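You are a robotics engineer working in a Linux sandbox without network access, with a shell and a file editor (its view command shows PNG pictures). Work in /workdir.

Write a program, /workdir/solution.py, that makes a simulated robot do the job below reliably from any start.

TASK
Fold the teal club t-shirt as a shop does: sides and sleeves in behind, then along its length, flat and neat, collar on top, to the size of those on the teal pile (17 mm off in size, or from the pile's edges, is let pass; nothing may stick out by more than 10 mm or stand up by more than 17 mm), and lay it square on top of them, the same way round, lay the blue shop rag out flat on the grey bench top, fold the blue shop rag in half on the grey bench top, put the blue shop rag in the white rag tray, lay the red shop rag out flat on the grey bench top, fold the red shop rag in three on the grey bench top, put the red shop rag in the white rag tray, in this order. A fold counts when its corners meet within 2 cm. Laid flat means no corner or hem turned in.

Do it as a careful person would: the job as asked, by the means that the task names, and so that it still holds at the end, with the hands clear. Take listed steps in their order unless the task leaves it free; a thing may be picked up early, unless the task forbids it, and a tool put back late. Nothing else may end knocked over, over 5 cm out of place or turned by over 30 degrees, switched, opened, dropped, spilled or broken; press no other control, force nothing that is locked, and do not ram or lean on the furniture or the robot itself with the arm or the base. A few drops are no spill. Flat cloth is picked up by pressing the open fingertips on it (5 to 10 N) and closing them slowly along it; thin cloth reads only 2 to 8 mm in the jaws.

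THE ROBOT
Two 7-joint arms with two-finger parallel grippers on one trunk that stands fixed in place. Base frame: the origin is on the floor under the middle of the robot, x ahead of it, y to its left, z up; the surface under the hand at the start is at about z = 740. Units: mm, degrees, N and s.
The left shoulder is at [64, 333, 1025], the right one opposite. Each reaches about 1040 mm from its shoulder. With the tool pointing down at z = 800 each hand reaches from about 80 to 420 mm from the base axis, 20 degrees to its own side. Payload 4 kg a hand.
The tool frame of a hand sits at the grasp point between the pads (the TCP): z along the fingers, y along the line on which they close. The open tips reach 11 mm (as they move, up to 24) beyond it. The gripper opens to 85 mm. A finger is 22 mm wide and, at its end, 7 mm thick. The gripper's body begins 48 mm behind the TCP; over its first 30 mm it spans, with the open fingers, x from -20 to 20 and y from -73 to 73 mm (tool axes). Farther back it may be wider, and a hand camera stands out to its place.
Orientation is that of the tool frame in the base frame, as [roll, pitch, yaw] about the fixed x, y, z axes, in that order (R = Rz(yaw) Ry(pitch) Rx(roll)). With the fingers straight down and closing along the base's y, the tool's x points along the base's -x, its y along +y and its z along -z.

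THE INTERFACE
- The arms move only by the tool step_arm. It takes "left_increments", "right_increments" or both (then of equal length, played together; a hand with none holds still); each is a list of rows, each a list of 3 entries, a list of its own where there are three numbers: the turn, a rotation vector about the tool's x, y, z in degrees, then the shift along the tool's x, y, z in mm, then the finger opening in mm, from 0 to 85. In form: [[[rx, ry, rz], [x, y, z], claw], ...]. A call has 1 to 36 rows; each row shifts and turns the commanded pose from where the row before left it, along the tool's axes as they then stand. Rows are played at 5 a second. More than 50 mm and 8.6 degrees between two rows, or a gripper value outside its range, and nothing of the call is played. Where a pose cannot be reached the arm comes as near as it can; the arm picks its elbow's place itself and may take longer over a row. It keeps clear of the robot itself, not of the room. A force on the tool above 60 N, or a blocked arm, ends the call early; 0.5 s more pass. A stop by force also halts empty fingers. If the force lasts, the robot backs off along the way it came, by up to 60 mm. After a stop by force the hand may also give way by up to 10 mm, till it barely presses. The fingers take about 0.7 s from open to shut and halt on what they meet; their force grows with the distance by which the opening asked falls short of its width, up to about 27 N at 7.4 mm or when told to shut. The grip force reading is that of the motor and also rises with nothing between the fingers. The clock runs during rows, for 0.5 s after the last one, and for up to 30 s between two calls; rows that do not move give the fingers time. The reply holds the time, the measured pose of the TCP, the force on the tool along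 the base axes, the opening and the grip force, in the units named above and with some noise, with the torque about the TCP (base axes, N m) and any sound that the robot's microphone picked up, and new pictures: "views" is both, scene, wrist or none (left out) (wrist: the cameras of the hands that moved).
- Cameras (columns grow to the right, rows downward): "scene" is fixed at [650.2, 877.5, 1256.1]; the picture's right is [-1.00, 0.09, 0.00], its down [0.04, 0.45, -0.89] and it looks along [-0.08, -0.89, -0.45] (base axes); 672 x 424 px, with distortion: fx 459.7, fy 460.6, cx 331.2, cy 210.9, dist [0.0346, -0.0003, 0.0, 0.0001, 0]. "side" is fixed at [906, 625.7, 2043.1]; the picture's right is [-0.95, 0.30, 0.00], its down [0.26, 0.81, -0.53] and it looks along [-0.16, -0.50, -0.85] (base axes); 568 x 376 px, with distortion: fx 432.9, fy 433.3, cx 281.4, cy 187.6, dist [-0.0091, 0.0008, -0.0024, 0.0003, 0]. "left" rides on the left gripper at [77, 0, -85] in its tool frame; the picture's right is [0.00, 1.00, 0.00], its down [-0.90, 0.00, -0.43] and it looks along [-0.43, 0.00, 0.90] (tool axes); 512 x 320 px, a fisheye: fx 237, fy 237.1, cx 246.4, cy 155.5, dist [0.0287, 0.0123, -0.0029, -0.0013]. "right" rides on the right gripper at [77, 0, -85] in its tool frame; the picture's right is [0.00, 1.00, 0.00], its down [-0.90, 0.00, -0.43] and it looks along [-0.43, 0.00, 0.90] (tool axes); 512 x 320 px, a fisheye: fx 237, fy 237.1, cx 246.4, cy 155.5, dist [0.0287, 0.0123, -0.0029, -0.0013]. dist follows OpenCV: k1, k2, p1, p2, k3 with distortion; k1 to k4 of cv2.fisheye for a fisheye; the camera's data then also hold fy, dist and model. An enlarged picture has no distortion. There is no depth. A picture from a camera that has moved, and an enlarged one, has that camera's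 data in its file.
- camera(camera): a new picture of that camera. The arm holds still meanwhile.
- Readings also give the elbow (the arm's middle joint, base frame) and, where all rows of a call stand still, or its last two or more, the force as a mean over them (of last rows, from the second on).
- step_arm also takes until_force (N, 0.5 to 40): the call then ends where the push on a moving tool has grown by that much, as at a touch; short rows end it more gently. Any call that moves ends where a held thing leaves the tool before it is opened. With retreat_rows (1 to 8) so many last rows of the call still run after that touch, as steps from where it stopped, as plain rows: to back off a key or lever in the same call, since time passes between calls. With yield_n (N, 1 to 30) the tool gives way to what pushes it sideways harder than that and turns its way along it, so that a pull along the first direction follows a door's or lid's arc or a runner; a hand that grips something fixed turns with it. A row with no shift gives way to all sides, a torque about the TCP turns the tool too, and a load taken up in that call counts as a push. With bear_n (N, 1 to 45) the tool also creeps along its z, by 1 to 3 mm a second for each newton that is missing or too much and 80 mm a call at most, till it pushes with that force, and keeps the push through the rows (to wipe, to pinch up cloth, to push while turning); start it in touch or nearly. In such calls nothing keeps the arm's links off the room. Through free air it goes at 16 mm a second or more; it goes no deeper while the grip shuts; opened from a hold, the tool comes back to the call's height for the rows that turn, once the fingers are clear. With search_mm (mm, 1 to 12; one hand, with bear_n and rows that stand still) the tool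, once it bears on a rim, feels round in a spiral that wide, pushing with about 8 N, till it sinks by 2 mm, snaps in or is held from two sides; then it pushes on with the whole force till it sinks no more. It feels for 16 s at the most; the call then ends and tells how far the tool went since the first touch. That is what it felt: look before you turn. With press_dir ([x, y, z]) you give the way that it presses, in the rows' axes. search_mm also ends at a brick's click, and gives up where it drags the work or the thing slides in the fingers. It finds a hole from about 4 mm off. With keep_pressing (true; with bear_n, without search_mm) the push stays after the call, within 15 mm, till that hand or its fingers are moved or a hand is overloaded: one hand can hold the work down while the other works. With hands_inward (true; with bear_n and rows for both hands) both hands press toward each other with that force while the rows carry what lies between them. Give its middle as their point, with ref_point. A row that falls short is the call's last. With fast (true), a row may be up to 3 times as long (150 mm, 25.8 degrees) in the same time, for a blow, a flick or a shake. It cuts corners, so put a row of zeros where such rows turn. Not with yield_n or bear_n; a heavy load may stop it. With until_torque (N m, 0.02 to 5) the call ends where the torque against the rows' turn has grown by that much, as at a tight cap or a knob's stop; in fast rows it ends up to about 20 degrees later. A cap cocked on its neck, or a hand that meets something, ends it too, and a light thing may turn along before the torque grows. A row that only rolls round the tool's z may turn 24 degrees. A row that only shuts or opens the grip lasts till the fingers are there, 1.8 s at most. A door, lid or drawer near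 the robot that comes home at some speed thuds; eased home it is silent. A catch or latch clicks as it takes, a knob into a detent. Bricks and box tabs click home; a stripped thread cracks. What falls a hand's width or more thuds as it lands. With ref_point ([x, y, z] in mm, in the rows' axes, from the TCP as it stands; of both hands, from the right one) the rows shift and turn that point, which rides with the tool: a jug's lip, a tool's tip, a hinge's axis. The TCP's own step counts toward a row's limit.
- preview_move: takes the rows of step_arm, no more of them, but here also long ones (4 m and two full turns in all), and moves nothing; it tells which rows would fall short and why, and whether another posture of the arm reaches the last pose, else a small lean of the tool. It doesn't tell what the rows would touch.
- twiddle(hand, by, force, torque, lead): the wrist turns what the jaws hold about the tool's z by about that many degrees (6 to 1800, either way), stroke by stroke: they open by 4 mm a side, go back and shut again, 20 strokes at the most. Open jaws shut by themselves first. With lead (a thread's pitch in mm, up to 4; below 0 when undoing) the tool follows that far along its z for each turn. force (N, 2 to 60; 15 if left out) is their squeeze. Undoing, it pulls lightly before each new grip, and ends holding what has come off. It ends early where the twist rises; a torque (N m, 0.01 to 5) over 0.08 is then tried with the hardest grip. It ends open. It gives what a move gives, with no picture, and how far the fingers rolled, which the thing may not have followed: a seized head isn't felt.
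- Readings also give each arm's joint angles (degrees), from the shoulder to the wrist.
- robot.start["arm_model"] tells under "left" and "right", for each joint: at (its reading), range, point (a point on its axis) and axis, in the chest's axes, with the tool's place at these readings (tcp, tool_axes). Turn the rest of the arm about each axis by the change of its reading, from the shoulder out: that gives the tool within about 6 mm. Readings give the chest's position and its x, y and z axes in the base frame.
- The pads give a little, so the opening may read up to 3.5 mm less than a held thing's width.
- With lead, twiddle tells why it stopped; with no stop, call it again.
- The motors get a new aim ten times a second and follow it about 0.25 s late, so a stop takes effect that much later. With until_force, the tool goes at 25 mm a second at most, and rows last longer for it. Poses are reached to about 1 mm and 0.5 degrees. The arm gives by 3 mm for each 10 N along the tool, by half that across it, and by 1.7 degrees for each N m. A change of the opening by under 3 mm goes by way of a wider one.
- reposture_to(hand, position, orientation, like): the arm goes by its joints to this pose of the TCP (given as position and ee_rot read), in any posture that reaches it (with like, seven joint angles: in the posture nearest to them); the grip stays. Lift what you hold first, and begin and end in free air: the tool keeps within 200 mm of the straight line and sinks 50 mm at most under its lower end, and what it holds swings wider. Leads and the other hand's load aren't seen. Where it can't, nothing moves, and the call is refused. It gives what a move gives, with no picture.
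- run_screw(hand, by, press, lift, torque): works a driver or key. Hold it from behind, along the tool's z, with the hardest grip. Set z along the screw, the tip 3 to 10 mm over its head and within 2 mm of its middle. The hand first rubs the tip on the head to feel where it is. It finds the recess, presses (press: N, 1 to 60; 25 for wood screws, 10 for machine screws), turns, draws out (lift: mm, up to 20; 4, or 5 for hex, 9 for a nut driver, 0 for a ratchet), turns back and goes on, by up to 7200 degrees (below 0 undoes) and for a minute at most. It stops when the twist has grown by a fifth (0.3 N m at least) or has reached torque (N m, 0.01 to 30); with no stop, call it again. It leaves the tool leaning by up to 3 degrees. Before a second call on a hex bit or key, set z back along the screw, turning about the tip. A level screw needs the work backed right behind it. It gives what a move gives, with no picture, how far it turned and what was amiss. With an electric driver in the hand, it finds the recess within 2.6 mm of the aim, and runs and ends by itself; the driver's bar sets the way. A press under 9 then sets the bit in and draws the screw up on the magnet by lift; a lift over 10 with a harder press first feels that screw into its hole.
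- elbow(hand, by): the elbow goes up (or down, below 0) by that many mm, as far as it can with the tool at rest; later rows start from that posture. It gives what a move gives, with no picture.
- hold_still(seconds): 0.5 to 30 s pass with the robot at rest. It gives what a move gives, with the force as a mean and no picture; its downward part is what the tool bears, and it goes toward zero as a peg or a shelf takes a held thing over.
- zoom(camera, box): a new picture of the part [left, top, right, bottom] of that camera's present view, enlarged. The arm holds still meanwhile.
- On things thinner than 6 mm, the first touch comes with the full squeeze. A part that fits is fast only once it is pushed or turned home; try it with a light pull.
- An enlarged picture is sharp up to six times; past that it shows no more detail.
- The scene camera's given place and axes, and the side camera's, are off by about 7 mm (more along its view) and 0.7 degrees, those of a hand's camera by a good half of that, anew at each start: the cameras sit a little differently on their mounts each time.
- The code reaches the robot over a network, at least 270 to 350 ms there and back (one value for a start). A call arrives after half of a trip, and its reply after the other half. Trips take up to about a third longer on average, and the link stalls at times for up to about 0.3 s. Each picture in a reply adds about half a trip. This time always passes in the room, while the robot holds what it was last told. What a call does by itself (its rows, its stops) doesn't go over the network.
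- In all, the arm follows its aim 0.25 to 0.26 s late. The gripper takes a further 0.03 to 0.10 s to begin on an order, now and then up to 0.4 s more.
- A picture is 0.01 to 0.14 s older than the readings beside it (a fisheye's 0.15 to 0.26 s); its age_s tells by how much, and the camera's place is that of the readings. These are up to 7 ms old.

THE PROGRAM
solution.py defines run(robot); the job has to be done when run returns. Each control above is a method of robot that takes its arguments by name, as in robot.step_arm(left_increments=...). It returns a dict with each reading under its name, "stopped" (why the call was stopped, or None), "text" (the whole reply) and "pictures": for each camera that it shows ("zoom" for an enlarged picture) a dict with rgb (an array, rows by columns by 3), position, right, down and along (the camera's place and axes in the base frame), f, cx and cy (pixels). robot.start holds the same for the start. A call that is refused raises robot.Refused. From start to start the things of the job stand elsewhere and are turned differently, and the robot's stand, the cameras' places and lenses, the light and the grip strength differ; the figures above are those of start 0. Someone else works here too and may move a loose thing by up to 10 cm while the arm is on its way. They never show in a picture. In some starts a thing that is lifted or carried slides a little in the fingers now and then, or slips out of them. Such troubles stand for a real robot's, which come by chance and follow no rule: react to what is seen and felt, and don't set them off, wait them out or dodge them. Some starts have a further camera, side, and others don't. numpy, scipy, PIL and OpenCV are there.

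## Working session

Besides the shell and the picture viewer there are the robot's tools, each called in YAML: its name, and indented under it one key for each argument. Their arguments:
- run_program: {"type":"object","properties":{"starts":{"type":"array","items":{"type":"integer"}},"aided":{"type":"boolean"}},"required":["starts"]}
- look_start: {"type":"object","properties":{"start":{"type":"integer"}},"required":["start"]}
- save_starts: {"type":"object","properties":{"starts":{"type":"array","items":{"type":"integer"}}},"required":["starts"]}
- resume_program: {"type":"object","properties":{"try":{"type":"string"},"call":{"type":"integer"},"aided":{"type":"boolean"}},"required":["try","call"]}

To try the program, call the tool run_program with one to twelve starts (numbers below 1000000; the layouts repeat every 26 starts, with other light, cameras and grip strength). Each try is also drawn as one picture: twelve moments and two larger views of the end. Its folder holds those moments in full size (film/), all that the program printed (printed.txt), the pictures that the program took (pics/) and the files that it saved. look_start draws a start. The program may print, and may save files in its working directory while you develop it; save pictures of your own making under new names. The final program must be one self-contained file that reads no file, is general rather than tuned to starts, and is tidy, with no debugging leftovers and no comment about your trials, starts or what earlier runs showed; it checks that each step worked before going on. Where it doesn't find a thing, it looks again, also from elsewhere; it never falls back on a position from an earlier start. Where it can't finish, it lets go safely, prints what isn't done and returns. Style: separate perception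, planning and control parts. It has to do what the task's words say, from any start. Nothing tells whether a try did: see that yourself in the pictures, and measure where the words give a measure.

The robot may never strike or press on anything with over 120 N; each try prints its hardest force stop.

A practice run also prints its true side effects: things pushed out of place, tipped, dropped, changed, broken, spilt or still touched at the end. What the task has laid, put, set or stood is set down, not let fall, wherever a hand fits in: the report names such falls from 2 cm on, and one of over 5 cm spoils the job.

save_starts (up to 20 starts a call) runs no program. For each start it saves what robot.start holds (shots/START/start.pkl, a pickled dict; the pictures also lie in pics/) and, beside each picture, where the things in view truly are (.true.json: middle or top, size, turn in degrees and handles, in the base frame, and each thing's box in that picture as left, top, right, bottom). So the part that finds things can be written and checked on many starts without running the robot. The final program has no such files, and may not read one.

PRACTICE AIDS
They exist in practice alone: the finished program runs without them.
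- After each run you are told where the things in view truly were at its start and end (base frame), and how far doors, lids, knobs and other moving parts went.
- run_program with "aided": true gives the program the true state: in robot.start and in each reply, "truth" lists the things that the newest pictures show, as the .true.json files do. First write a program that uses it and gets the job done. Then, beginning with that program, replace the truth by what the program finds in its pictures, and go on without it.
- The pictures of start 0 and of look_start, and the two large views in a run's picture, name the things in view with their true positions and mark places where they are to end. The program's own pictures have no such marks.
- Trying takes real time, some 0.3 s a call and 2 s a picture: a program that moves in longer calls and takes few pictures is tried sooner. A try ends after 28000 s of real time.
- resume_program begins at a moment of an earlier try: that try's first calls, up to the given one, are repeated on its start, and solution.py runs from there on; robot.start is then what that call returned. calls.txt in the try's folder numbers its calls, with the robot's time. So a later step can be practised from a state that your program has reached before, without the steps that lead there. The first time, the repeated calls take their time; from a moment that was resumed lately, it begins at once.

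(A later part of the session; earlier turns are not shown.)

View /workdir/out/c.png

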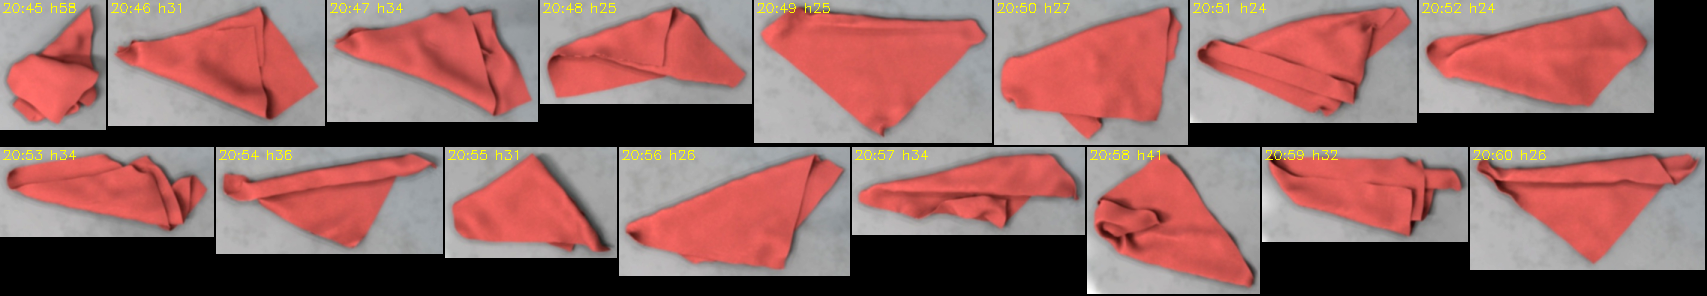

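```bash
cd /workdir; for s in 4 10 13 17 20 22; do echo == $s; grep -E "^LOOK|^FLAWS|^FLAT|^KIND|TROUBLE|^PLAN (iron|fold the [br]|put the [br])|^VAR|^DONE|^AGAIN" runs/069_start$s/log.txt | awk '/VAR blue/{p=1} p' | python3 -c "
import sys,re
out=[]
for l in sys.stdin:
    w=l.split()
    if w[0]=='LOOK':
        z=re.findall(r'(\d+)\.0\]',l);out.append('\n %s t%s a%d z%s'%(w[1],w[4].split('.')[0],int(w[6])/1000,[int(v)-740 for v in z[:4]]))
    elif w[0]=='PLAN': out.append(w[1])
    else: out.append(l.strip()[:60])
print(' '.join(out))" | grep -E "FLAWS|TROUBLE|DONE|AGAIN" | cut -c1-190; done
```

```text
== 4
 15 t487 a39 z[1, 1, 20, 1] KIND draw AGAIN [('right', 0.0)] 
 19 t610 a74 z[18, 24, 10, 9] FLAWS [273. 273.] [ 3.1  3.3 33.1  8.4] iron 
 20 t625 a74 z[16, 24, 10, 9] FLAWS [274. 274.] [ 4.3  2.8 27.4  5.2] 
 21 t628 a74 z[16, 24, 10, 9] FLAWS [274. 274.] [ 4.1  3.1 28.4  5.2] FLAWS [274. 274.] [ 4.1  3.1 28.4  5.2] KIND hem KIND hem KIND hem 
 22 t659 a74 z[16, 23, 4, 16] FLAWS [273. 274.] [11.2  5.5 27.6  4.6] iron iron 
 23 t686 a75 z[15, 13, 4, 15] FLAWS [272.9 273. ] [12.3  7.5 11.  -0.1] FLAT True fold 
 25 t759 a37 z[20, 19, 7, 5] DONE [] 759.7 VAR red 
 28 t818 a52 z[2, 1, 1, 18] KIND hem AGAIN [('left', 1.6)] 
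 29 t857 a74 z[2, 1, 14, 5] FLAWS [272.5 274.1] [2.8 7.3 1.  9. ] FLAT True fold 
 31 t924 a25 z[8, 19, 28, 8] DONE [] 924.6
== 10
 30 t1050 a68 z[1, 6, 1, 1] FLAWS [267.  257.5] [11.6 10.9 14.9  5.5] iron iron iron 
 31 t1089 a74 z[1, 6, 2, 1] FLAWS [272.3 273.1] [2.1 1.8 2.7 7.7] FLAT True fold 
 33 t1157 a37 z[7, 14, 5, 6] DONE [] 1157.1 VAR red 
 38 t1268 a32 z[1, 1, 40, 1] KIND slant TROUBLE the fingers are empty 
 41 t1345 a74 z[1, 1, 13, 7] FLAWS [271.2 271.7] [-1.6 13.4  1.   6.6] iron 
 42 t1362 a74 z[1, 1, 12, 8] FLAWS [270.7 273.3] [-1.3  9.6  1.1  3.8] FLAT True fold 
 44 t1431 a23 z[26, 16, 8, 13] DONE [] 1431.9
== 13
 22 t727 a22 z[35, 13, 4, 29] KIND draw TROUBLE the fingers are empty 
 26 t844 a73 z[1, 1, 1, 1] FLAWS [266.8 273.4] [10.5  8.7 20.3  3.9] iron iron 
 27 t871 a74 z[1, 1, 1, 1] FLAWS [271.9 273.4] [ 4.1 11.1  8.8  2.7] FLAT True fold 
 28 t899 a38 z[3, 1, 3, 2] TROUBLE the hands cannot put the blue rag in the tray 
 34 t1085 a73 z[3, 2, 16, 21] FLAWS [273. 269.] [ 4.6  7.2 -1.5 10.9] iron 
 35 t1099 a75 z[3, 1, 15, 21] FLAWS [273.3 273.1] [ 5.   9.7 -0.7  6.2] FLAT True fold AGAIN [('left', 1.4)] TROUBLE the fingers did not get the fold 
 36 t1117 a69 z[2, 1, 14, 21] FLAWS [253.4 275.2] [ 3.  15.4  6.5  8.5] iron 
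 37 t1135 a73 z[3, 1, 14, 25] FLAWS [268.1 276.3] [ 7.2 18.9  4.9  7.3] iron 
 38 t1152 a74 z[3, 1, 14, 25] FLAWS [272.4 275. ] [ 6.3 20.   0.3  6.2] FLAT True fold 
 40 t1211 a37 z[5, 7, 22, 5] DONE [] 1211.1 VAR red 
 48 t1419 a74 z[3, 21, 1, 15] FLAWS [272.8 274.1] [7.8 2.1 4.  0.9] FLAT True fold 
 49 t1441 a26 z[12, 1, 1, 18] put AGAIN [('right', 0.0)] 
 50 t1467 a26 z[12, 1, 1, 18] put AGAIN [('right', 0.0)] 
 51 t1488 a26 z[13, 1, 1, 18] put AGAIN [('right', 0.0)] 
 52 t1516 a26 z[13, 1, 1, 16] TROUBLE the red rag cannot be picked up KIND unfold 
 53 t1549 a41 z[3, 2, 10, 13] KIND hem TROUBLE the fingers are empty 
 55 t1604 a74 z[7, 3, 10, 10] FLAWS [272.6 273.1] [ 3.1  0.7  2.9 25.2] iron 
 56 t1618 a74 z[7, 5, 10, 10] FLAWS [273.4 273.7] [ 5.3  1.9  2.8 11.9] FLAT True fold 
 58 t1685 a25 z[9, 20, 21, 9] DONE [] 1685.2
== 17
 12 t374 a22 z[20, 1, 1, 11] KIND draw AGAIN [('left', 0.2)] 
 16 t508 a29 z[1, 1, 1, 2] KIND ends AGAIN [('right', 0.0)] 
 19 t612 a74 z[1, 1, 1, 14] FLAWS [272.6 272.1] [7.5 0.7 7.  1.9] FLAT True fold 
 21 t678 a37 z[6, 7, 5, 5] DONE [] 678.9 VAR red 
 23 t707 a31 z[18, 1, 2, 29] KIND slant AGAIN [('right', 0.0)] 
 24 t750 a42 z[1, 1, 1, 11] KIND hem TROUBLE the fingers are empty 
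 26 t808 a73 z[1, 1, 1, 1] FLAWS [270.5 273.6] [15.2 13.7  6.7  2.3] iron iron 
 27 t835 a73 z[1, 1, 1, 1] FLAWS [270.8 273. ] [ 2.9 12.2  4.6  2.5] FLAT True fold 
 29 t899 a23 z[17, 27, 9, 9] DONE [] 899.9
== 20
 25 t791 a74 z[1, 4, 1, 7] FLAWS [272. 273.] [10.  37.8  1.6  1.6] iron 
 26 t814 a74 z[1, 4, 1, 15] FLAWS [272.8 273.2] [10.3 21.8  2.1  0.5] iron 
 27 t832 a74 z[1, 4, 1, 21] FLAWS [271.6 273.2] [ 9.7 21.1  0.9  0.5] FLAWS [271.6 273.2] [ 9.7 21.1  0.9  0.5] KIND hem 
 28 t866 a75 z[1, 3, 1, 21] FLAWS [271.7 275.1] [ 6.6 24.6  1.5  3.6] iron 
 29 t881 a75 z[1, 2, 1, 21] FLAWS [272.9 274.4] [ 7.4 21.5  1.6  3. ] iron 
 30 t898 a75 z[1, 2, 1, 22] FLAWS [272.3 275.3] [ 5.7 20.3  2.3  3.1] FLAWS [272.3 275.3] [ 5.7 20.3  2.3  3.1] KIND over 
 31 t924 a74 z[7, 19, 16, 1] FLAWS [272.4 276.4] [ 6.4  4.1 29.6  5.4] iron 
 32 t937 a74 z[7, 19, 17, 1] FLAWS [272.5 274.5] [ 7.9  5.9 33.2  5.3] iron 
 33 t950 a74 z[7, 19, 17, 1] FLAWS [271.2 274.2] [ 7.8  5.  27.6  5.4] FLAWS [271.2 274.2] [ 7.8  5.  27.6  5.4] KIND hem 
 34 t985 a75 z[9, 18, 15, 1] FLAWS [273.9 276.5] [ 6.3  3.  32.4 -0.1] iron 
 35 t999 a75 z[9, 18, 14, 1] FLAWS [272.3 274.9] [ 6.7  2.8 28.5  0.2] iron 
 36 t1013 a74 z[9, 18, 14, 1] FLAWS [272.1 274.5] [ 6.3  2.9 29.4  1.1] FLAWS [272.1 274.5] [ 6.3  2.9 29.4  1.1] KIND over 
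 37 t1040 a72 z[1, 7, 1, 12] FLAWS [260.1 274.3] [ 4.6 29.7  0.6 10.8] iron iron 
 38 t1066 a74 z[1, 3, 1, 19] FLAWS [271. 274.] [ 2.3 25.2  1.1  4.4] iron 
 39 t1087 a74 z[1, 2, 1, 21] FLAWS [272.  273.4] [ 2.6 22.7  0.4  4.9] FLAWS [272.  273.4] [ 2.6 22.7  0.4  4.9] KIND hem 
 40 t1122 a74 z[1, 2, 1, 11] FLAWS [271.3 275.2] [ 2.2 30.3  0.2  4.1] iron 
 41 t1140 a74 z[1, 2, 1, 18] FLAWS [271.7 275.1] [ 3.6 25.1  5.7  3.6] iron 
 42 t1159 a75 z[1, 2, 1, 19] FLAWS [272.3 275.1] [ 3.8 21.9  4.8  4. ] FLAT True fold 
 44 t1229 a37 z[6, 9, 5, 6] DONE ['the blue rag does not lie neatly in the tray'] 1229.4 VAR red 
 46 t1262 a32 z[2, 1, 12, 24] KIND slant AGAIN [('right', 0.2)] 
 48 t1334 a29 z[3, 22, 5, 1] KIND ends AGAIN [('right', 1.8)] 
 53 t1478 a25 z[1, 10, 19, 10] KIND ends AGAIN [('right', 0.0)] 
 56 t1572 a36 z[26, 1, 12, 2] KIND draw AGAIN [('right', 1.8)] 
 57 t1604 a25 z[23, 19, 11, 1] KIND draw AGAIN [('right', 0.0)] 
 60 t1704 a31 z[20, 5, 22, 1] KIND draw AGAIN [('right', 1.7)] TROUBLE the red rag does not come to lie flat DONE ['the red rag is not folded and put away'] 1732.6
== 22
 22 t704 a21 z[29, 3, 1, 1] KIND hem KIND draw AGAIN [('left', 0.1)] 
 24 t774 a74 z[1, 1, 1, 1] FLAWS [272.  272.3] [1.6 8.6 3.  3.3] FLAT True fold 
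 25 t798 a37 z[1, 2, 4, 4] put AGAIN [('left', 0.5)] 
 26 t818 a37 z[1, 2, 3, 3] put AGAIN [('left', 0.0)] 
 28 t883 a37 z[5, 7, 7, 6] DONE [] 883.1 VAR red 
 31 t953 a55 z[2, 1, 1, 23] KIND hem AGAIN [('left', 1.2)] 
 32 t990 a74 z[2, 1, 13, 19] FLAWS [273.6 274.5] [0.8 7.4 5.3 9.8] FLAT True fold 
 34 t1056 a25 z[9, 23, 19, 14] DONE [] 1056.9
```

```bash
cd /workdir; cat src/b_kin.py src/d_cam.py
```

```text
# ======================================================================================
# Kinematics
# ======================================================================================
# A pose is [x, y, z, yaw, lean_x, lean_y]: the TCP's place, the turn about the fingers
# (not wrapped, so that it also tells which way round the wrist goes) and the angle by
# which the fingers lean away from straight down, as a vector along the bench.

FINGERS_DOWN = np.diag([-1.0, 1.0, -1.0])
CAMERA_ON_TOOL = np.array([77.0, 0.0, -85.0])
CAMERA_AXES = np.array([[0.0, 1.0, 0.0], [-0.902, 0.0, -0.432], [-0.432, 0.0, 0.902]])
HAND_BALLS = np.array([(0, 0, -240), (0, 0, -170), (0, 0, -110), (0, 0, -65), CAMERA_ON_TOOL,
                       (0, 45, -55), (0, -45, -55), (0, 0, -15), (0, 0, 22)], float)
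BALL_RADII = np.array([52, 52, 52, 65, 55, 50, 50, 55, 50, 48, 48, 42, 28, 22, 22, 26, 18], float)
ROW_TURN = 7.9
LEAN_CHANGES = ([(more, 0) for more in sorted(range(-45, 46, 3), key=abs)]
                + [(more, back) for back in (12, 26) for more in sorted(range(-24, 49, 6), key=abs)]
                + [(more, 0) for more in range(48, 76, 4)])


def turn_matrix(axis, radians):
    x, y, z = axis
    c, s = math.cos(radians), math.sin(radians)
    k = 1 - c
    return np.array([[c + x * x * k, x * y * k - z * s, x * z * k + y * s],
                     [y * x * k + z * s, c + y * y * k, y * z * k - x * s],
                     [z * x * k - y * s, z * y * k + x * s, c + z * z * k]])


def lean_matrix(lean):
    size = math.hypot(lean[0], lean[1])
    if size < 1e-6:
        return np.eye(3)
    return turn_matrix((lean[1] / size, -lean[0] / size, 0.0), math.radians(size))


def tool_axes(pose):
    return lean_matrix(pose[4:6]) @ turn_matrix((0, 0, 1), math.radians(pose[3])) @ FINGERS_DOWN


def tool_at(place, yaw, lean=(0.0, 0.0), point=(0.0, 0.0, 0.0)):
    """The pose that puts a point of the tool at a place."""
    pose = np.array([*place, yaw, *lean], float)
    pose[:3] -= tool_axes(pose) @ point
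    return pose


def shifted(pose, xy=(0.0, 0.0), up=0.0):
    return pose + (*xy, up, 0.0, 0.0, 0.0)


def turn_vector(matrix):
    axis = 0.5 * np.array([matrix[2, 1] - matrix[1, 2], matrix[0, 2] - matrix[2, 0],
                           matrix[1, 0] - matrix[0, 1]])
    sine = length(axis)
    return axis if sine < 1e-9 else axis * math.atan2(sine, (np.trace(matrix) - 1) / 2) / sine


def fingertips(opening=0.0):
    """The point between the fingertips; they swing on arcs, so it depends on the opening."""
    return np.array([0.0, 0.0, 24.0 - 57.0 + math.sqrt(57.0 ** 2 - (opening / 2 - 5.0) ** 2)])


class Arm:
    """The joints of one arm."""

    def __init__(self, model, chest):
        self.at = np.array(model["at"], float)
        self.low, self.high = np.array(model["range"], float).T
        self.points = np.array(model["point"], float) + chest
        self.axes = np.array([unit(a) for a in model["axis"]])
        self.tcp = np.array(model["tcp"], float) + chest
        self.tool = Rotation.from_matrix(np.array(model["tool_axes"], float).T).as_matrix()
        self.shoulder = np.array([*self.points[0, :2], self.points[1, 2]])
        self.upper = length(self.points[3] - self.shoulder)
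        self.fore = length(self.points[5] - self.points[3])
        self.hand = length(self.tcp - self.points[5])
        self.roll_sense = np.sign(self.axes[6] @ self.tool[:, 2])
        self.base_sense = np.sign(self.axes[0, 2])

    def forward(self, joints):
        """The tool's place and axes, and each joint's point and axis."""
        turn, shift = np.eye(3), np.zeros(3)
        points, axes = np.empty((7, 3)), np.empty((7, 3))
        for i in range(7):
            points[i] = turn @ self.points[i] + shift
            axes[i] = turn @ self.axes[i]
            turn = turn @ turn_matrix(self.axes[i], math.radians(joints[i] - self.at[i]))
            shift = points[i] - turn @ self.points[i]
        return turn @ self.tcp + shift, turn @ self.tool, points, axes

    def solve(self, joints, pose, rounds=8, like=None):
        """The nearest joint angles for a pose, or None. With like, they are drawn toward these."""
        goal = tool_axes(pose)
        joints = np.array(joints, float)
        for done in range(rounds):
            tcp, tool, points, axes = self.forward(joints)
            miss = np.concatenate([(pose[:3] - tcp) / 1000, 0.3 * turn_vector(goal @ tool.T)])
            drawing = like is not None and done < rounds - 6
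            if length(miss) < 7e-4 and not drawing:
                return joints
            lever = tcp - points
            swing = axes[:, [1, 2, 0]] * lever[:, [2, 0, 1]] - axes[:, [2, 0, 1]] * lever[:, [1, 2, 0]]
            jacobian = np.vstack([swing.T / 1000, 0.3 * axes.T])
            wish = 0.4 * np.radians(like - joints) if drawing else np.zeros(7)
            free = np.ones(7)
            for _ in range(3):
                used = jacobian * free
                step = wish * free + used.T @ np.linalg.solve(
                    used @ used.T + 2e-5 * np.eye(6), miss - used @ wish)
                stuck = ((joints >= self.high - 2) & (step > 0)) | ((joints <= self.low + 2) & (step < 0))
                if not stuck.any():
                    break
                free[stuck] = 0
            step = np.degrees(step)
            joints = np.clip(joints + step * min(1.0, 15 / max(np.abs(step).max(), 1e-9)),
                             self.low + 2, self.high - 2)
        return None

    def upright(self, pose):
        """The arm's bearing and its three bends for a pose, with the elbow straight up."""
        fingers = tool_axes(pose)[:, 2]
        wrist = pose[:3] - self.hand * fingers - self.shoulder
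        out, span = math.hypot(wrist[0], wrist[1]), length(wrist)
        reach = min(span, self.upper + self.fore - 1)
        at_shoulder = math.acos(np.clip((self.upper ** 2 + reach ** 2 - self.fore ** 2) / (2 * self.upper * reach), -1, 1))
        at_elbow = math.acos(np.clip((reach ** 2 - self.upper ** 2 - self.fore ** 2) / (2 * self.upper * self.fore), -1, 1))
        dip = math.atan2(out, wrist[2]) - at_shoulder
        forearm = np.array([*(math.sin(dip + at_elbow) * unit(wrist[:2])), math.cos(dip + at_elbow)])
        bend = math.acos(np.clip(forearm @ fingers, -1, 1))
        return heading(wrist), math.degrees(dip), math.degrees(at_elbow), math.degrees(bend), span

    def natural(self, pose, swivel=0.0):
        """Joint angles for a pose with the elbow up (or swung aside by about swivel), or None."""
        bearing, dip, elbow, bend, _ = self.upright(pose)
        roll = self.roll_sense * (180 + bearing - pose[3])
        like = np.array([self.base_sense * bearing + swivel / 2, max(dip, 10), swivel, elbow, -swivel / 2, bend, roll])
        joints = self.solve(np.clip(like, self.low + 5, self.high - 5), pose, rounds=22, like=like)
        return joints if joints is not None and abs(joints[6] - roll) < 150 else None

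    def at_ease(self, pose):
        """Whether a pose leaves the joints some play."""
        _, _, _, bend, span = self.upright(pose)
        x, y, _ = pose[:3] - self.hand * tool_axes(pose)[:, 2]
        across = -y * np.sign(self.shoulder[1])
        return bend < 104 and 262 < span < self.upper + self.fore - 25 and (across < -60 or x > 200 + 0.35 * np.clip(across, 0, 180))

    def posed(self, place, yaw, lean=(0.0, 0.0), point=(0.0, 0.0, 0.0)):
        """The pose that puts a point of the tool at a place, leaning as nearly so as the arm allows."""
        outward = unit(np.asarray(place[:2]) - self.shoulder[:2])
        for more, back in LEAN_CHANGES:
            pose = tool_at(place, yaw, np.add(lean, more * outward) - (back, 0), point)
            if self.at_ease(pose):
                return pose
        return tool_at(place, yaw, lean, point)

    def mid_yaw(self, xy):
        """The yaw at which the last joint stands in the middle of its range."""
        return 180 + heading(np.asarray(xy[:2]) - self.shoulder[:2])

    def yaws(self, xy, yaw, period=180.0):
        """Of the yaws that are alike, those that the last joint allows; the easiest first."""
        middle = self.mid_yaw(xy)
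        nearest = wrap(yaw - middle, period)
        return [middle + off for off in (nearest, nearest - math.copysign(period, nearest)) if abs(off) < 160]

    def pose_of(self, place, angles, joints):
        axes = Rotation.from_euler("xyz", angles, degrees=True).as_matrix()
        fingers = axes[:, 2]
        lean = math.degrees(math.acos(np.clip(-fingers[2], -1, 1))) * unit(fingers[:2])
        yaw = heading((lean_matrix(lean).T @ axes @ FINGERS_DOWN)[:, 0])
        expected = self.mid_yaw(place - self.hand * fingers) - self.roll_sense * joints[6]
        return tool_at(place, expected + wrap(yaw - expected), lean)

    def balls(self, joints):
        """The centres of balls that cover the arm; the last one is at the fingertips."""
        tcp, tool, points, _ = self.forward(joints)
        upper = self.shoulder + np.outer((0.3, 0.55, 0.8), points[3] - self.shoulder)
        fore = points[3] + np.outer((0, 0.25, 0.5, 0.75, 1), points[5] - points[3])
        return np.vstack([upper, fore, tcp + HAND_BALLS @ tool.T])

    def trace(self, joints, poses, most=115.0):
        """The joint angles at the last of these poses and the balls at each.

        None if a pose is out of reach, or if the shoulder would twist by more than most.
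        """
        balls = []
        for pose in poses:
            joints = self.solve(joints, pose)
            if joints is None or np.abs(joints[[0, 2]]).max() > most:
                return None
            balls.append(self.balls(joints))
        return joints, np.array(balls)

    def sweep(self, first, last):
        """The balls on the way from one posture to another by the joints."""
        return np.array([self.balls(joints) for joints in np.linspace(first, last, 12)])


def in_step(starts, ways, pace):
    """Cuts the ways of one or both hands into rows that keep step with each other."""
    rows = {h: [] for h in ways}
    last = dict(starts)
    for i, step in enumerate(np.broadcast_to(pace, len(next(iter(ways.values()))))):
        changes = {h: ways[h][i] - last[h] for h in ways}
        count = max(math.ceil(max(length(c[:3]) / step, length(c[3:]) / ROW_TURN, 1) - 1e-6) for c in changes.values())
        for h in ways:
            rows[h] += [last[h] + changes[h] * k / count for k in range(1, count + 1)]
            last[h] = ways[h][i]
    return rows


def arms_apart(first, second):
    """The least gap between two arms, or just their hands, along their rows of balls."""
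    gaps = np.linalg.norm(first[..., :, None, :] - second[..., None, :, :], axis=-1)
    radii = BALL_RADII[-first.shape[-2]:]
    return (gaps - radii[:, None] - radii).min() - 14


# ======================================================================================
# Perception: cameras
# ======================================================================================

class Grid:
    """A top view of part of the bench: rows run toward the robot, columns to its right."""

    def __init__(self, low, high, cell):
        self.cell = cell
        self.corner = np.array(high, float)
        self.shape = tuple(int(v) for v in np.ceil((self.corner - np.asarray(low)) / cell))

    @classmethod
    def around(cls, points, margin, cell):
        points = np.reshape(points, (-1, 2))
        return cls(points.min(0) - margin, points.max(0) + margin, cell)

    def places(self):
        return self.corner - self.cell * np.stack(np.indices(self.shape), -1)

    def place(self, cells):
        return self.corner - self.cell * np.asarray(cells, float)

    def index(self, places):
        return (self.corner - np.asarray(places, float)) / self.cell

    def points(self, mask):
        return self.place(np.argwhere(mask))

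    def read(self, image, places):
        cells = np.moveaxis(self.index(places), -1, 0)
        return ndimage.map_coordinates(image, cells, order=1, mode="nearest")

    def fill(self, polygon):
        mask = np.zeros(self.shape, np.uint8)
        cv2.fillPoly(mask, [np.round(self.index(polygon)[:, ::-1] * 8).astype(np.int32)], 1, shift=3)
        return mask > 0


class View:
    """A picture of a hand's camera; mount corrects the camera's turn (radians) and place."""

    FINGER = np.array([[x, y, z] for x in (-12, 12) for y, z in ((40, 11), (51, 11), (39, -25), (80, -25), (80, -70))])
    PALM = np.array([[x, y, z] for x in (-22, 30) for y in (-80, 80) for z in (-44, -80)])

    def __init__(self, picture, mount=np.zeros(6), bench_colour=(0.0, 0.0)):
        self.rgb, self.bench_colour = picture["rgb"], bench_colour
        self.given_axes = np.array([picture["right"], picture["down"], picture["along"]], float)
        self.given_place = np.array(picture["position"], float)
        self.focal = np.array([picture["f"], picture.get("fy", picture["f"])], float)
        self.middle = np.array([picture["cx"], picture["cy"]], float)
        self.bend = np.array(picture["dist"], float) if picture.get("model") == "fisheye" else None
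        self.clear = self.clear_of_fingers()
        self.correct(mount)

    def from_pose(self, pose):
        """The view that the camera will have at a pose of its hand."""
        view, axes = copy.copy(self), tool_axes(pose)
        view.axes, view.place = CAMERA_AXES @ axes.T, pose[:3] + axes @ CAMERA_ON_TOOL
        return view

    def correct(self, mount):
        self.axes = Rotation.from_rotvec(mount[:3]).as_matrix() @ self.given_axes
        self.place = self.given_place + mount[3:] @ self.given_axes

    def pixels(self, rays):
        across = np.hypot(rays[..., 0], rays[..., 1]) + 1e-9
        angle = np.arctan2(across, rays[..., 2])
        if self.bend is None:
            radius = np.tan(np.minimum(angle, 1.3))
        else:
            radius = angle * np.polyval([*self.bend[::-1], 1], np.minimum(angle, 1.3) ** 2)
        return rays[..., :2] * (radius / across)[..., None] * self.focal + self.middle

    def rays(self, places, z):
        """The lines of sight to places at a height, in the camera's axes."""
        places = np.asarray(places, float)
        return (np.concatenate([places, np.full(places.shape[:-1] + (1,), z)], -1) - self.place) @ self.axes.T

    def project(self, places, z):
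        return self.pixels(self.rays(places, z))

    def meet(self, rays, z):
        """Where lines of sight meet a height."""
        rays = rays @ self.axes
        return self.place[:2] + rays[..., :2] * (z - self.place[2]) / rays[..., 2:]

    def clear_of_fingers(self):
        """The pixels that the open fingers do not hide."""
        mask = np.ones(self.rgb.shape[:2], np.uint8)
        for part in (self.FINGER, self.FINGER * (1, -1, 1), self.PALM):
            rays = (part - CAMERA_ON_TOOL) @ CAMERA_AXES.T
            outline = np.concatenate([a + (rays - a) * t for a in rays for t in (0, 0.25, 0.5)])
            spots = np.clip(self.pixels(outline), -4000, 4000).astype(np.int32)
            cv2.fillConvexPoly(mask, cv2.convexHull(spots), 0)
        return mask

    def sees(self, places, z):
        rays = self.rays(places, z)
        spots = np.moveaxis(self.pixels(rays)[..., ::-1], -1, 0)
        return (ndimage.map_coordinates(self.clear, spots, order=0) > 0) & (
            rays[..., 2] > 0.52 * np.linalg.norm(rays, axis=-1))

    def top(self, grid, z):
        """The picture as seen from straight above, and where it holds anything."""
        places = grid.places()
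        spots = self.project(places, z).astype(np.float32)
        return cv2.remap(self.rgb, spots, None, cv2.INTER_CUBIC, borderMode=cv2.BORDER_REPLICATE), self.sees(places, z)


def log_colours(image, blur=0.8):
    """Brightness, redness and blueness, on scales on which the light only adds an offset."""
    red, green, blue = np.moveaxis(np.log(cv2.GaussianBlur(image.astype(np.float32), (0, 0), blur) + 3), -1, 0)
    return np.stack([(red + green + blue) / 3, red - green, blue - green], -1)


def grain_matches(first, second, grid, reach):
    """Pairs of places at which two top views show the same patch of the bench's grain."""
    (a, a_good), (b, b_good) = first, second
    half, pairs = 18, []
    both = cv2.erode((a_good & b_good).astype(np.uint8), np.ones((2 * half + 1,) * 2), borderValue=0)
    edge = half + reach
    for row in range(edge, grid.shape[0] - edge, half):
        for column in range(edge, grid.shape[1] - edge, half):
            if not both[row, column]:
                continue
            score = cv2.matchTemplate(b[row - edge:row + edge + 1, column - edge:column + edge + 1],
                                      a[row - half:row + half + 1, column - half:column + half + 1],
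                                      cv2.TM_CCOEFF_NORMED)
            i, k = np.unravel_index(score.argmax(), score.shape)
            if score[i, k] > 0.5 and 0 < i < 2 * reach and 0 < k < 2 * reach:
                fine = [(s[0] - s[2]) / (2 * (s[0] - 2 * s[1] + s[2]) - 1e-9)
                        for s in (score[i - 1:i + 2, k], score[i, k - 1:k + 2])]
                pairs.append([(row, column), (row + i - reach + fine[0], column + k - reach + fine[1])])
    return grid.place(np.reshape(pairs, (-1, 2, 2)))


def bench_grain(view, grid):
    image, seen = view.top(grid, BENCH)
    colours = log_colours(image)
    usual = np.median(colours[seen], axis=0)
    good = seen & (np.abs(colours - usual) < (0.45, 0.07, 0.07)).all(-1)
    grain = colours[..., 0] - cv2.GaussianBlur(colours[..., 0], (0, 0), 5)
    return np.clip(grain, -0.06, 0.06), cv2.morphologyEx(good.astype(np.uint8), cv2.MORPH_CLOSE, np.ones((3, 3))) > 0


def calibrate(shots):
    """The mounts of the hands' cameras that make these pictures agree on the bench's grain."""
    grid = Grid((220, -500), (960, 560), 2.0)
    views = [View(picture) for _, picture in shots]
    doubt = np.array(2 * ([0.007] * 3 + [3.0] * 3))

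    def apply(errors):
        mounts = dict(zip(HANDS, (errors * doubt).reshape(2, 6)))
        for (hand, _), view in zip(shots, views):
            view.correct(mounts[hand])
        return mounts

    def misses(errors):
        apply(errors)
        return np.concatenate([(a.meet(ra, BENCH) - b.meet(rb, BENCH)).ravel() for a, ra, b, rb in links] + [errors])

    errors = np.zeros(12)
    for reach in (10, 3):
        apply(errors)
        grains = [bench_grain(view, grid) for view in views]
        links = []
        for i, k in itertools.combinations(range(len(views)), 2):
            pairs = grain_matches(grains[i], grains[k], grid, reach)
            links.append((views[i], views[i].rays(pairs[:, 0], BENCH), views[k], views[k].rays(pairs[:, 1], BENCH)))
        errors = least_squares(misses, errors, loss="soft_l1").x
    return apply(errors)
```

```bash
cd /workdir; cat src/e_see.py src/f_fit.py
```

```text
# ======================================================================================
# Perception: things on the bench
# ======================================================================================

class Box:
    """A rectangle on the bench: its middle, the way its length points, its length and width."""

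    def __init__(self, centre, axis, size):
        self.centre, self.axis, self.size = np.array(centre, float), unit(axis), np.array(size, float)

    @classmethod
    def around(cls, points, hint):
        """The least rectangle round the points, with the axis that lies nearest to hint."""
        centre, size, angle = cv2.minAreaRect(np.asarray(points, np.float32))
        quarters = round(wrap(heading(hint) - angle) / 90)
        return cls(centre, direction(angle + 90 * quarters), size[::-1] if quarters % 2 else size)

    def at(self, along, across):
        return self.centre + along * self.axis + across * left_of(self.axis)

    def local(self, places):
        return (np.asarray(places) - self.centre) @ np.array([self.axis, left_of(self.axis)]).T

    def outline(self, margin=0.0):
        half = self.size / 2 + margin
        return np.array([self.at(*(half * signs)) for signs in ((1, 1), (1, -1), (-1, -1), (-1, 1))])

    def reaching(self, points):
        """This box with the end that its axis points to moved out to the farthest of these points."""
        more = self.local(points)[:, 0].max() - self.size[0] / 2
        return Box(self.at(more / 2, 0), self.axis, self.size + (more, 0))

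    def overhang(self, points):
        """How far points reach beyond the ends and beyond the sides."""
        return np.abs(self.local(points)).max(0) - self.size / 2

    def distance(self, places):
        return np.linalg.norm(np.maximum(np.abs(self.local(places)) - self.size / 2, 0), axis=-1)


class Sight:
    """Pictures merged into one top view of colours, measured against the bench's colour."""

    def __init__(self, grid, z, views):
        self.grid, self.z = grid, z
        self.colours = np.zeros(grid.shape + (3,), np.float32)
        self.merit = np.zeros(grid.shape)
        self.slant = np.zeros(grid.shape + (2,))
        for view in views:
            self.add(view)

    def add(self, view):
        image, seen = view.top(self.grid, self.z)
        colours = log_colours(image, 1.0 / self.grid.cell + 0.2) - (0, *view.bench_colour)
        bare = seen & (np.abs(colours[..., 1:]) < 0.05).all(-1)
        colours[..., 0] -= np.median(colours[..., 0][bare]) if bare.any() else 4.7
        height = view.place[2] - self.z
        slant = (view.place[:2] - self.grid.places()) / height
        merit = seen * view.focal[0] / height / (1 + (slant ** 2).sum(-1))
        better = merit > self.merit
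        self.colours[better], self.merit[better], self.slant[better] = colours[better], merit[better], slant[better]

    def taken_by(self, box, top):
        """Where the pictures show a box of this height."""
        places = self.grid.places()
        return (box.distance(places) < 14) | (box.distance(places + self.slant * (top - self.z)) < 6)

    def tint(self, name):
        bright, red, blue = np.moveaxis(self.colours, -1, 0)
        return (self.merit > 0) & {
            "teal": (red < -0.22) & (blue < -0.6 * red) & (blue > -0.2),
            "blue": (blue > 0.2) & (red < 0) & (blue > -0.9 * red),
            "red": (red > 0.42) & (blue > -0.2) & (blue < 0.04),
            "pink": (red > 0.13) & (red < 0.65) & (blue > 0.035) & (blue < 0.2),
            "bench": (np.abs(red) < 0.045) & (np.abs(blue) < 0.1)}[name]

    def cloths(self, colour, least, without=False):
        """The patches of this colour, with their prints, of at least so many square mm; largest first."""
        mask = self.tint(colour)
        if colour == "teal":
            near = ndimage.distance_transform_edt(~mask) * self.grid.cell < 22
            printed = self.tint("pink") | ((self.colours[..., 0] > 0.4) & ndimage.binary_erosion(
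                near, iterations=round(22 / self.grid.cell)))
            mask |= near & printed
        mask = ndimage.binary_opening(ndimage.binary_closing(mask) & ~np.asarray(without))
        labels, count = ndimage.label(mask)
        found = [ndimage.binary_fill_holes(labels == 1 + i) for i, size in enumerate(np.bincount(labels.ravel())[1:])
                 if size * self.grid.cell ** 2 > least / 2]
        return sorted((m for m in found if self.area(m) > least), key=self.area, reverse=True)

    def area(self, mask):
        return mask.sum() * self.grid.cell ** 2

    def cut_off(self, mask):
        """The places at which a patch runs out of what was seen."""
        unseen = ndimage.binary_dilation(self.merit == 0, iterations=3, border_value=1)
        return self.grid.points(mask & unseen)


def bench_colour(view):
    image, seen = view.top(Grid((250, -400), (750, 400), 4.0), BENCH)
    tints = log_colours(image)[seen][:, 1:]
    usual = np.median(tints, axis=0)
    return np.median(tints[(np.abs(tints - usual) < 0.08).all(-1)], axis=0)


def bench_end(sight, side):
    """The first edge, going out to one side, that runs straight along the whole bench."""
    grid = sight.grid
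    places = grid.places()
    things = sight.tint("teal") | sight.tint("blue") | sight.tint("red") | (sight.merit == 0)
    band = (places[..., 0] > 220) & ~ndimage.binary_dilation(things, iterations=6)
    steps = ndimage.gaussian_filter(sight.colours, (2, 1, 0), (0, 1, 0)) * (1, 4, 4)
    columns = np.flatnonzero((band.sum(0) * grid.cell > 150) & (side * places[0, :, 1] > 400))[::-side]
    strength = np.array([length(np.median(steps[band[:, c], c], axis=0)) for c in columns])
    first = np.flatnonzero(strength > 0.35 * strength.max())[0]
    return places[0, columns[first + strength[first:first + 3].argmax()], 1]


def find_pile(sight, near=None):
    """The top shirt of the pile, its axis pointing to the collar; None if it isn't in view."""
    pink = sight.tint("pink")
    best, found = 0.0, None
    for mask in sight.cloths("teal", 20000):
        points, flower = sight.grid.points(mask), sight.grid.points(mask & pink)
        if sight.area(mask & pink) < 1200:
            continue
        box = Box.around(points, points.mean(0) - flower.mean(0))
        filled = sight.area(mask) / box.size.prod()
        if filled > best and (near is None or length(box.centre - near) < 160):
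            best, found = filled, box
    return found


def find_tray(sight, wall):
    """The tray's rim, in a top view at the rim's height; wall is where that view leaves the bench."""
    grid = sight.grid
    bright, red, _ = np.moveaxis(sight.colours, -1, 0)
    places = grid.places()
    known = (sight.merit > 0) & (places[..., 0] > 200) & (places[..., 1] > wall)
    covered = ndimage.binary_dilation(sight.tint("red") | sight.tint("blue") | sight.tint("teal"), iterations=3)
    known &= ~covered
    white = known * (np.clip(red / 0.08, 0, 1) + np.clip(bright / 0.3, 0, 1) - 0.9).astype(np.float32)
    slopes = [known * ndimage.gaussian_filter(bright, 1.5 / grid.cell, order) / grid.cell for order in ((1, 0), (0, 1))]
    stamp = Grid((-210, -210), (210, 210), grid.cell)
    tries = []
    for angle in range(0, 180, 4):
        shape = stamp.fill(Box((0, 0), direction(angle), TRAY_SIZE).outline()).astype(np.float32)
        score = cv2.filter2D(white, -1, shape / shape.sum(), borderType=cv2.BORDER_CONSTANT)
        tries.append((score.max(), *grid.place(np.unravel_index(score.argmax(), score.shape)), angle))
    score, *rough = max(tries)
    if score < 0.1 * max(1 - covered[grid.fill(Box(rough[:2], direction(rough[2]), TRAY_SIZE).outline())].mean(), 0.4):
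        return None

    def edge(guess):
        box = Box(guess[:2], direction(guess[2]), TRAY_SIZE)
        corners, total = box.outline(), 0.0
        for a, b in zip(corners, np.roll(corners, 1, 0)):
            along, out = np.linspace(a, b, 40), unit((a + b) / 2 - box.centre)
            total += np.clip(out[0] * grid.read(slopes[0], along) + out[1] * grid.read(slopes[1], along),
                             -0.02, 0.05).mean()
        return total

    for steps in ((4, 4, 1.5), (1, 1, 0.4)):
        rough = max((rough + np.multiply(k, steps) for k in itertools.product(range(-3, 4), repeat=3)), key=edge)
    return Box(rough[:2], direction(rough[2]), TRAY_SIZE)


# ======================================================================================
# Perception: how a cloth lies
# ======================================================================================
# A pattern is a cloth's outline when it lies flat. The shirt's points are (down from
# the collar, across from the middle); a rag's are measured from its middle.

SHIRT_HALF = [(14, 0), (11, 28), (0, 51), (9, 60), (45, 138), (110, 249), (189, 194), (163, 153), (178, 158), (431, 157)]
SHIRT = np.array(SHIRT_HALF + [(down, -across) for down, across in SHIRT_HALF[:0:-1]], float)
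SHIRT_LENGTH = SHIRT[:, 0].max()
RAG_SIDE = 272.0
RAG = RAG_SIDE / 2 * np.array([(1, 1), (1, -1), (-1, -1), (-1, 1)], float)


def rotated(points, degrees):
    axis = direction(degrees)
    return np.asarray(points, float) @ np.array([axis, left_of(axis)])


class Lie:
    """A pattern on the bench; with a crease (bearing, offset), what lies beyond that line is folded over."""

    def __init__(self, pattern, x, y, angle, *crease):
        self.pattern, self.origin, self.angle = pattern, np.array([x, y], float), angle
        self.normal, self.offset = (direction(crease[0]), crease[1]) if crease else (np.zeros(2), 1e4)
        self.creased = bool(crease)
        self.score = 0.0

    def spread(self, points):
        return self.origin + rotated(points, self.angle)

    def beyond(self, places):
        return (places - self.origin) @ self.normal - self.offset

    def mirror(self, places):
        return places - 2 * self.beyond(places)[..., None] * self.normal

    def over(self, point):
        return self.beyond(self.spread(point)) > 0

    def at(self, point):
        place = self.spread(point)
        return self.mirror(place) if self.over(point) else place

    def way(self, point, vector):
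        """The direction on the bench that a direction of the pattern takes at a point."""
        return unit(self.at(np.add(point, unit(vector))) - self.at(point))

    def clearance(self, point):
        """How far a point keeps from the other layer."""
        if not self.creased:
            return 1e3
        twin = self.mirror(self.spread(point))
        return -cv2.pointPolygonTest(self.spread(self.pattern).astype(np.float32), tuple(twin), True)

    def shadow(self, grid):
        outline = self.spread(self.pattern)
        if not self.creased:
            return grid.fill(outline)
        kept = Box(self.origin + self.normal * (self.offset - 400), self.normal, (800, 1600))
        return (grid.fill(outline) | grid.fill(self.mirror(outline))) & grid.fill(kept.outline())


class Corner:
    """A square corner of an outline: its tip, the ways that its two sides take, and how far these run straight."""

    def __init__(self, tip, ways, runs, flaw):
        self.tip, self.ways, self.runs, self.flaw = tip, ways, runs, flaw
        self.outward = -unit(ways[0] + ways[1])


class Shape:
    """A cloth's outline as seen from above."""

    def __init__(self, sight, mask):
        self.sight, self.grid, self.mask = sight, sight.grid, mask
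        self.points = self.grid.points(mask)
        self.centre = self.points.mean(0)
        self.area = sight.area(mask)
        self.printed = sight.area(mask & sight.tint("pink")) > 150
        depth = ndimage.distance_transform_edt(mask) - ndimage.distance_transform_edt(~mask)
        self.depth = (depth - 0.5 * np.sign(depth)) * self.grid.cell
        self.middle = self.grid.place(np.unravel_index(depth.argmax(), depth.shape))
        cells = max(cv2.findContours(mask.astype(np.uint8), cv2.RETR_EXTERNAL, cv2.CHAIN_APPROX_NONE)[0], key=len)
        rim = self.grid.place(cells[:, 0, ::-1])
        way = np.concatenate([[0], np.cumsum(np.linalg.norm(np.diff(rim, axis=0), axis=1))])
        self.rim = np.stack([np.interp(np.arange(0, way[-1], 2.0), way, rim[:, i]) for i in range(2)], -1)

    def inside(self, places):
        """How far places lie within the outline."""
        return self.grid.read(self.depth, np.reshape(places, (-1, 2))).reshape(np.shape(places)[:-1])

    def outward(self, place, radius=30.0):
        near = self.points[np.linalg.norm(self.points - place, axis=1) < radius]
        return unit(place - near.mean(0)) if len(near) else unit(place - self.centre)

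    def tip(self, place, outward, radius):
        """The point near a place that stands out farthest in a direction."""
        gaps = np.linalg.norm(self.rim - place, axis=1)
        near = self.rim[gaps <= max(radius, gaps.min())]
        return near[(near @ outward).argmax()]

    def edge(self, place, outward, reach):
        """Where the outline crosses a line through a place."""
        line = place + np.arange(reach, -reach, -1.0)[:, None] * outward
        within = np.flatnonzero(self.inside(line) > 0)
        return line[within[0]] if len(within) else self.tip(place, outward, 0)

    def bluntness(self, tip):
        """How much cloth lies round a tip, against what lies round a square corner."""
        return np.count_nonzero(np.linalg.norm(self.points - tip, axis=1) < 26) * self.grid.cell ** 2 / (math.pi * 26 ** 2 / 4)

    def side(self, index, sense):
        """The line that the outline follows from one of its points on, how far it strays from it, and how far it runs."""
        ahead = self.rim[(index + sense * np.arange(5, 150)) % len(self.rim)]
        middle = ahead[:22].mean(0)
        way = np.linalg.svd(ahead[:22] - middle)[2][0]
        way *= np.sign(way @ (ahead[21] - ahead[0]))
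        count = 12
        while count < len(ahead) - 1 and np.abs((ahead[:count] - ahead[0]) @ left_of(unit(ahead[count] - ahead[0]))).max() < 6:
            count += 1
        return middle, way, np.abs((ahead[:22] - middle) @ left_of(way)).max(), length(ahead[count - 5] - self.rim[index])

    def corners(self):
        """The outline's square corners."""
        before, after = np.roll(self.rim, 20, 0), np.roll(self.rim, -20, 0)
        middles = (before + after) / 2
        height = np.linalg.norm(self.rim - middles, axis=1) * (self.inside(middles) > 0)
        found = []
        for i in np.flatnonzero((height == ndimage.maximum_filter1d(height, 31, mode="wrap")) & (height > 16)):
            points, ways, strays, runs = zip(self.side(i, 1), self.side(i, -1))
            askew = abs(abs(wrap(heading(ways[0]) - heading(ways[1]))) - 90)
            if askew < 22:
                meeting = points[0] + ways[0] * np.linalg.solve(np.array(ways).T, points[1] - points[0])[0]
                missing = max(-self.inside(meeting) - 3, 0)
                if missing < 9 and max(strays) < 5:
                    tip = self.tip(meeting, -unit(ways[0] + ways[1]), 15)
                    found.append(Corner(tip, ways, runs, askew + 2 * missing + 3 * max(strays)))
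        return found

    def box(self, hint):
        """The rectangle along which most of the outline runs, with the axis that lies nearest to hint."""
        box = Box.around(self.rim, hint)
        for _ in range(2):
            shares, sides, slopes = np.linspace(-0.35, 0.35, 15), [], []
            for quarter in range(4):
                out = direction(heading(box.axis) + 90 * quarter)
                half, along = box.size[quarter % 2] / 2, shares * box.size[1 - quarter % 2]
                reach = [(self.edge(box.centre + half * out + s * left_of(out), out, 45) - box.centre) @ out for s in along]
                sides.append(np.median(reach))
                slopes.append(np.polyfit(along, reach, 1)[0])
            turn = -math.degrees(np.average(slopes, weights=box.size[[1, 0, 1, 0]] ** 2))
            box = Box(box.at((sides[0] - sides[2]) / 2, (sides[1] - sides[3]) / 2), rotated(box.axis, turn),
                      (sides[0] + sides[2], sides[1] + sides[3]))
        return box

    def straight_sides(self):
        """Bearings and places of the longest straight sides of the convex hull."""
        hull = cv2.approxPolyDP(cv2.convexHull(self.rim.astype(np.float32)), 9, True)[:, 0].astype(float)
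        sides = sorted(zip(hull, np.roll(hull, 1, 0)), key=lambda side: -length(side[0] - side[1]))[:4]
        normals = [left_of(unit(a - b)) for a, b in sides]
        return [(heading(n * np.sign(n @ (a - self.centre))), (a + b) / 2) for n, (a, b) in zip(normals, sides)]

    def refit(self, pattern, *guesses, count=1):
        """The lie that covers this outline best, found from the best few of these guesses."""
        grid = Grid.around(self.rim, 60, 3.0)
        mask = self.inside(grid.places()) > 0

        def misfit(values):
            shadow = Lie(pattern, *values).shadow(grid)
            return -np.count_nonzero(shadow & mask) / np.count_nonzero(shadow | mask)

        tries = []
        for guess in sorted(guesses, key=misfit)[:count]:
            steps = np.diag([10.0, 10.0, 4.0, 4.0, 10.0][:len(guess)])
            tries.append(minimize(misfit, guess, method="Nelder-Mead", options={
                "initial_simplex": np.vstack([guess, guess + steps]), "xatol": 0.4, "fatol": 1e-3}))
        best = min(tries, key=lambda result: result.fun)
        lie = Lie(pattern, *best.x)
        lie.score = -best.fun
        return lie

    def shirt_lies(self):
        """The flat shirt and the shirt with one crease that cover this outline best."""
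        pattern, angles = SHIRT, range(0, 360, 8)
        stamp = Grid.around([(0, 0)], np.linalg.norm(pattern, axis=1).max() + 8, 8.0)
        stamps = [stamp.fill(rotated(pattern, angle)).astype(np.float32) for angle in angles]
        middle = np.argwhere(stamps[0]).mean(0)
        flat = [np.array([*(self.centre - rotated(stamp.place(middle), angle)), angle]) for angle in angles]
        creased = []
        wide = Grid.around(self.centre, 600, 8.0)
        for bearing, place in self.straight_sides():
            normal = direction(bearing)
            places = wide.places()
            places -= 2 * np.maximum((places - place) @ normal, 0)[..., None] * normal
            unfolded = (self.inside(places) > 0).astype(np.float32)
            for angle, shape in zip(angles, stamps):
                cover = cv2.filter2D(unfolded, -1, shape, borderType=cv2.BORDER_CONSTANT)
                origin = wide.place(np.unravel_index(cover.argmax(), cover.shape))
                creased.append(np.array([*origin, angle, bearing, (place - origin) @ normal]))
        return self.refit(pattern, *flat, count=3), self.refit(pattern, *creased, count=8)
```

```bash
cd /workdir; cat tools/t_x.py; sed -n 1,25p tools/t_slide.py; cat tools/m.sh; ls tools; grep -n -B3 -A3 "cannot put the blue" runs/069_start13/log.txt | cut -c1-200
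```

```text
exec(open('/workdir/tools/t_slide.py').read().split("if __name__")[0])
J,t=worker(13);J.room.pile=Box((400,486),direction(18),(217,179))
def show(h,m): return '%.0f %s'%(h[0].cost,[(x.hand[0],x.pinch[3:].round().tolist(),x.pose(m.stops[-1])[4:].round().tolist()) for x in h]) if h else '-'
for c,a in(((513.7,31.8),88.7),((520,45),90),((490,30),90),((550,30),90),((513,0),90),((513,70),90),((513,30),95),((513,30),83)):
  for eff in (160,1000):
    t0=time.time();o=[]
    for m in hem_folds(as_planned,Box(c,direction(a),(428,180))):
        o.append(show(plan_holds(J.body.arms,J.body.resting(),J.room,m.grips,m.stops,eff),m))
        if o[-1]!='-': break
    print(c,a,eff,o,'%.1f'%(time.time()-t0),flush=True)
    if o[0]!='-': break
W=RagWork(J,'blue',2,1e9)
for c in ((687,50),(660,50),(630,50),(687,0)):
    t0=time.time();print(c,J.cost(W.ways_to_tray(as_planned,Box(c,direction(168.9),(137,277)),J.room.tray)),time.time()-t0)
import sys,os,pickle,numpy as np,time
os.makedirs('/workdir/out/tmp',exist_ok=True);os.chdir('/workdir/out/tmp')
G={};exec(open('/workdir/solution.py').read(),G);globals().update({k:v for k,v in G.items() if k not in('os','D')})
L=pickle.load(open('/workdir/out/layouts.pkl','rb'))
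PILES={0:(369,433,-77),1:(505,532,-82),3:(452,399,-98),5:(407,396,-95),7:(379,468,-62),8:(465,477,-90),9:(390,484,-85),11:(406,486,-119),14:(421,488,-90),15:(498,536,-94),16:(464,480,-77),19:(406,483,-107)}
class R:
    class Refused(Exception): pass
def worker(S):
    r=R();r.start=pickle.load(open(f'/workdir/shots/{S}/start.pkl','rb'));J=Worker(r);T=L[S];off=T['grey bench top_top']['top'][1]+10
    p=PILES.get(S,(430,410+off,-90));t=T['white rag tray'];J.room.pile=Box(p[:2],direction(p[2]+90),(217,179));J.room.tray=Box(t['centre'][:2],direction(t['yaw']),(330,200));J.room.right,J.room.left=-628+off,608+off
    return J,t
if __name__=='__main__':
  V.update(eval(sys.argv[1]));n=int(sys.argv[2])
  for S in map(int,sys.argv[3:] or range(26)):
    J,t=worker(S);W=RagWork(J,'red',n,1e9);t0=time.time();o=[]
    for m in W.ways_to_tray(as_planned,Box(np.array([580.,60]),direction(180 if n==3 else 0),(99 if n==3 else 138,277)),J.room.tray):
        if m.ways[0][0]>0: continue
        h=J.holds(m);o.append('%.0f %s'%(h[0].cost,[x.pose(m.stops[-1])[4:].round().tolist() for x in h]) if h else '- gap %.0f'%m.finger_gap(J.room))
    print(S,t['centre'][:2],t['yaw'],*o,'%.1fs'%(time.time()-t0),sep=' | ')
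#!/bin/bash
cd /workdir
one(){ timeout 400 python3 tools/mock.py $1 $FLIP 2>&1 | tail -1 | tr '\n' ' '; echo "plans $(grep -c PLAN out/mock_$1/log.txt) repo $(grep -c reposture out/mock_$1/log.txt)"; grep -E "TROUBLE|Error|^Trouble|^NoWay${MORE}" out/mock_$1/log.txt | head -${N:-6} | cut -c1-200; }
export -f one; printf '%s\n' "$@" | xargs -P2 -I{} bash -c 'one {} > out/m_{}.txt'; for s in "$@"; do cat out/m_$s.txt; done
b.sh
crop.py
dd.py
ex.sh
grid.py
load.py
m.sh
mock.py
mont.py
overview.py
rows.py
seq.py
shape.py
sheet.py
snaps.py
sum.sh
t_cal.py
t_chk.py
t_col.py
t_corn.py
t_cs.py
t_cv.py
t_fit.py
t_fl.py
t_flat.py
t_fold.py
t_half.py
t_lay.py
t_lies.py
t_map.py
t_mesh.py
t_pile.py
t_piles.py
t_pink.py
t_rag.py
t_rag2.py
t_rc.py
t_red.py
t_sh.py
t_slide.py
t_slide2.py
t_stuck.py
t_things.py
t_tray.py
t_tuck.py
t_w.py
t_why.py
t_x.py
w.py
443-BOX [687.   49.9] 168.9 [136.8 276.7] [3.9 1.8] [-7.6 -3.3  0.8  1.6]
444-  #268 step_arm 12  t 904.6 l [ 389  401 1081] F[ 0.4  0.  -0.2] w85.1 q[-28   4 -17] r [ 268 -350 1044] F[-0.2  0.4 -0.1] w84.8 q[ -9 -21  -1]
445-  #269 camera right  t 
446:TROUBLE the hands cannot put the blue rag in the tray
447-  #270 step_arm 12  t 908.8 l [ 608   51 1042] F[0.  1.1 0.3] w85.1 q[ 19  39 -24] r [ 391 -402 1079] F[-0.2  0.5  0. ] w84.8 q[-10   4   3]
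448-  #271 camera left  t 
449-  #272 zoom left  t 
```

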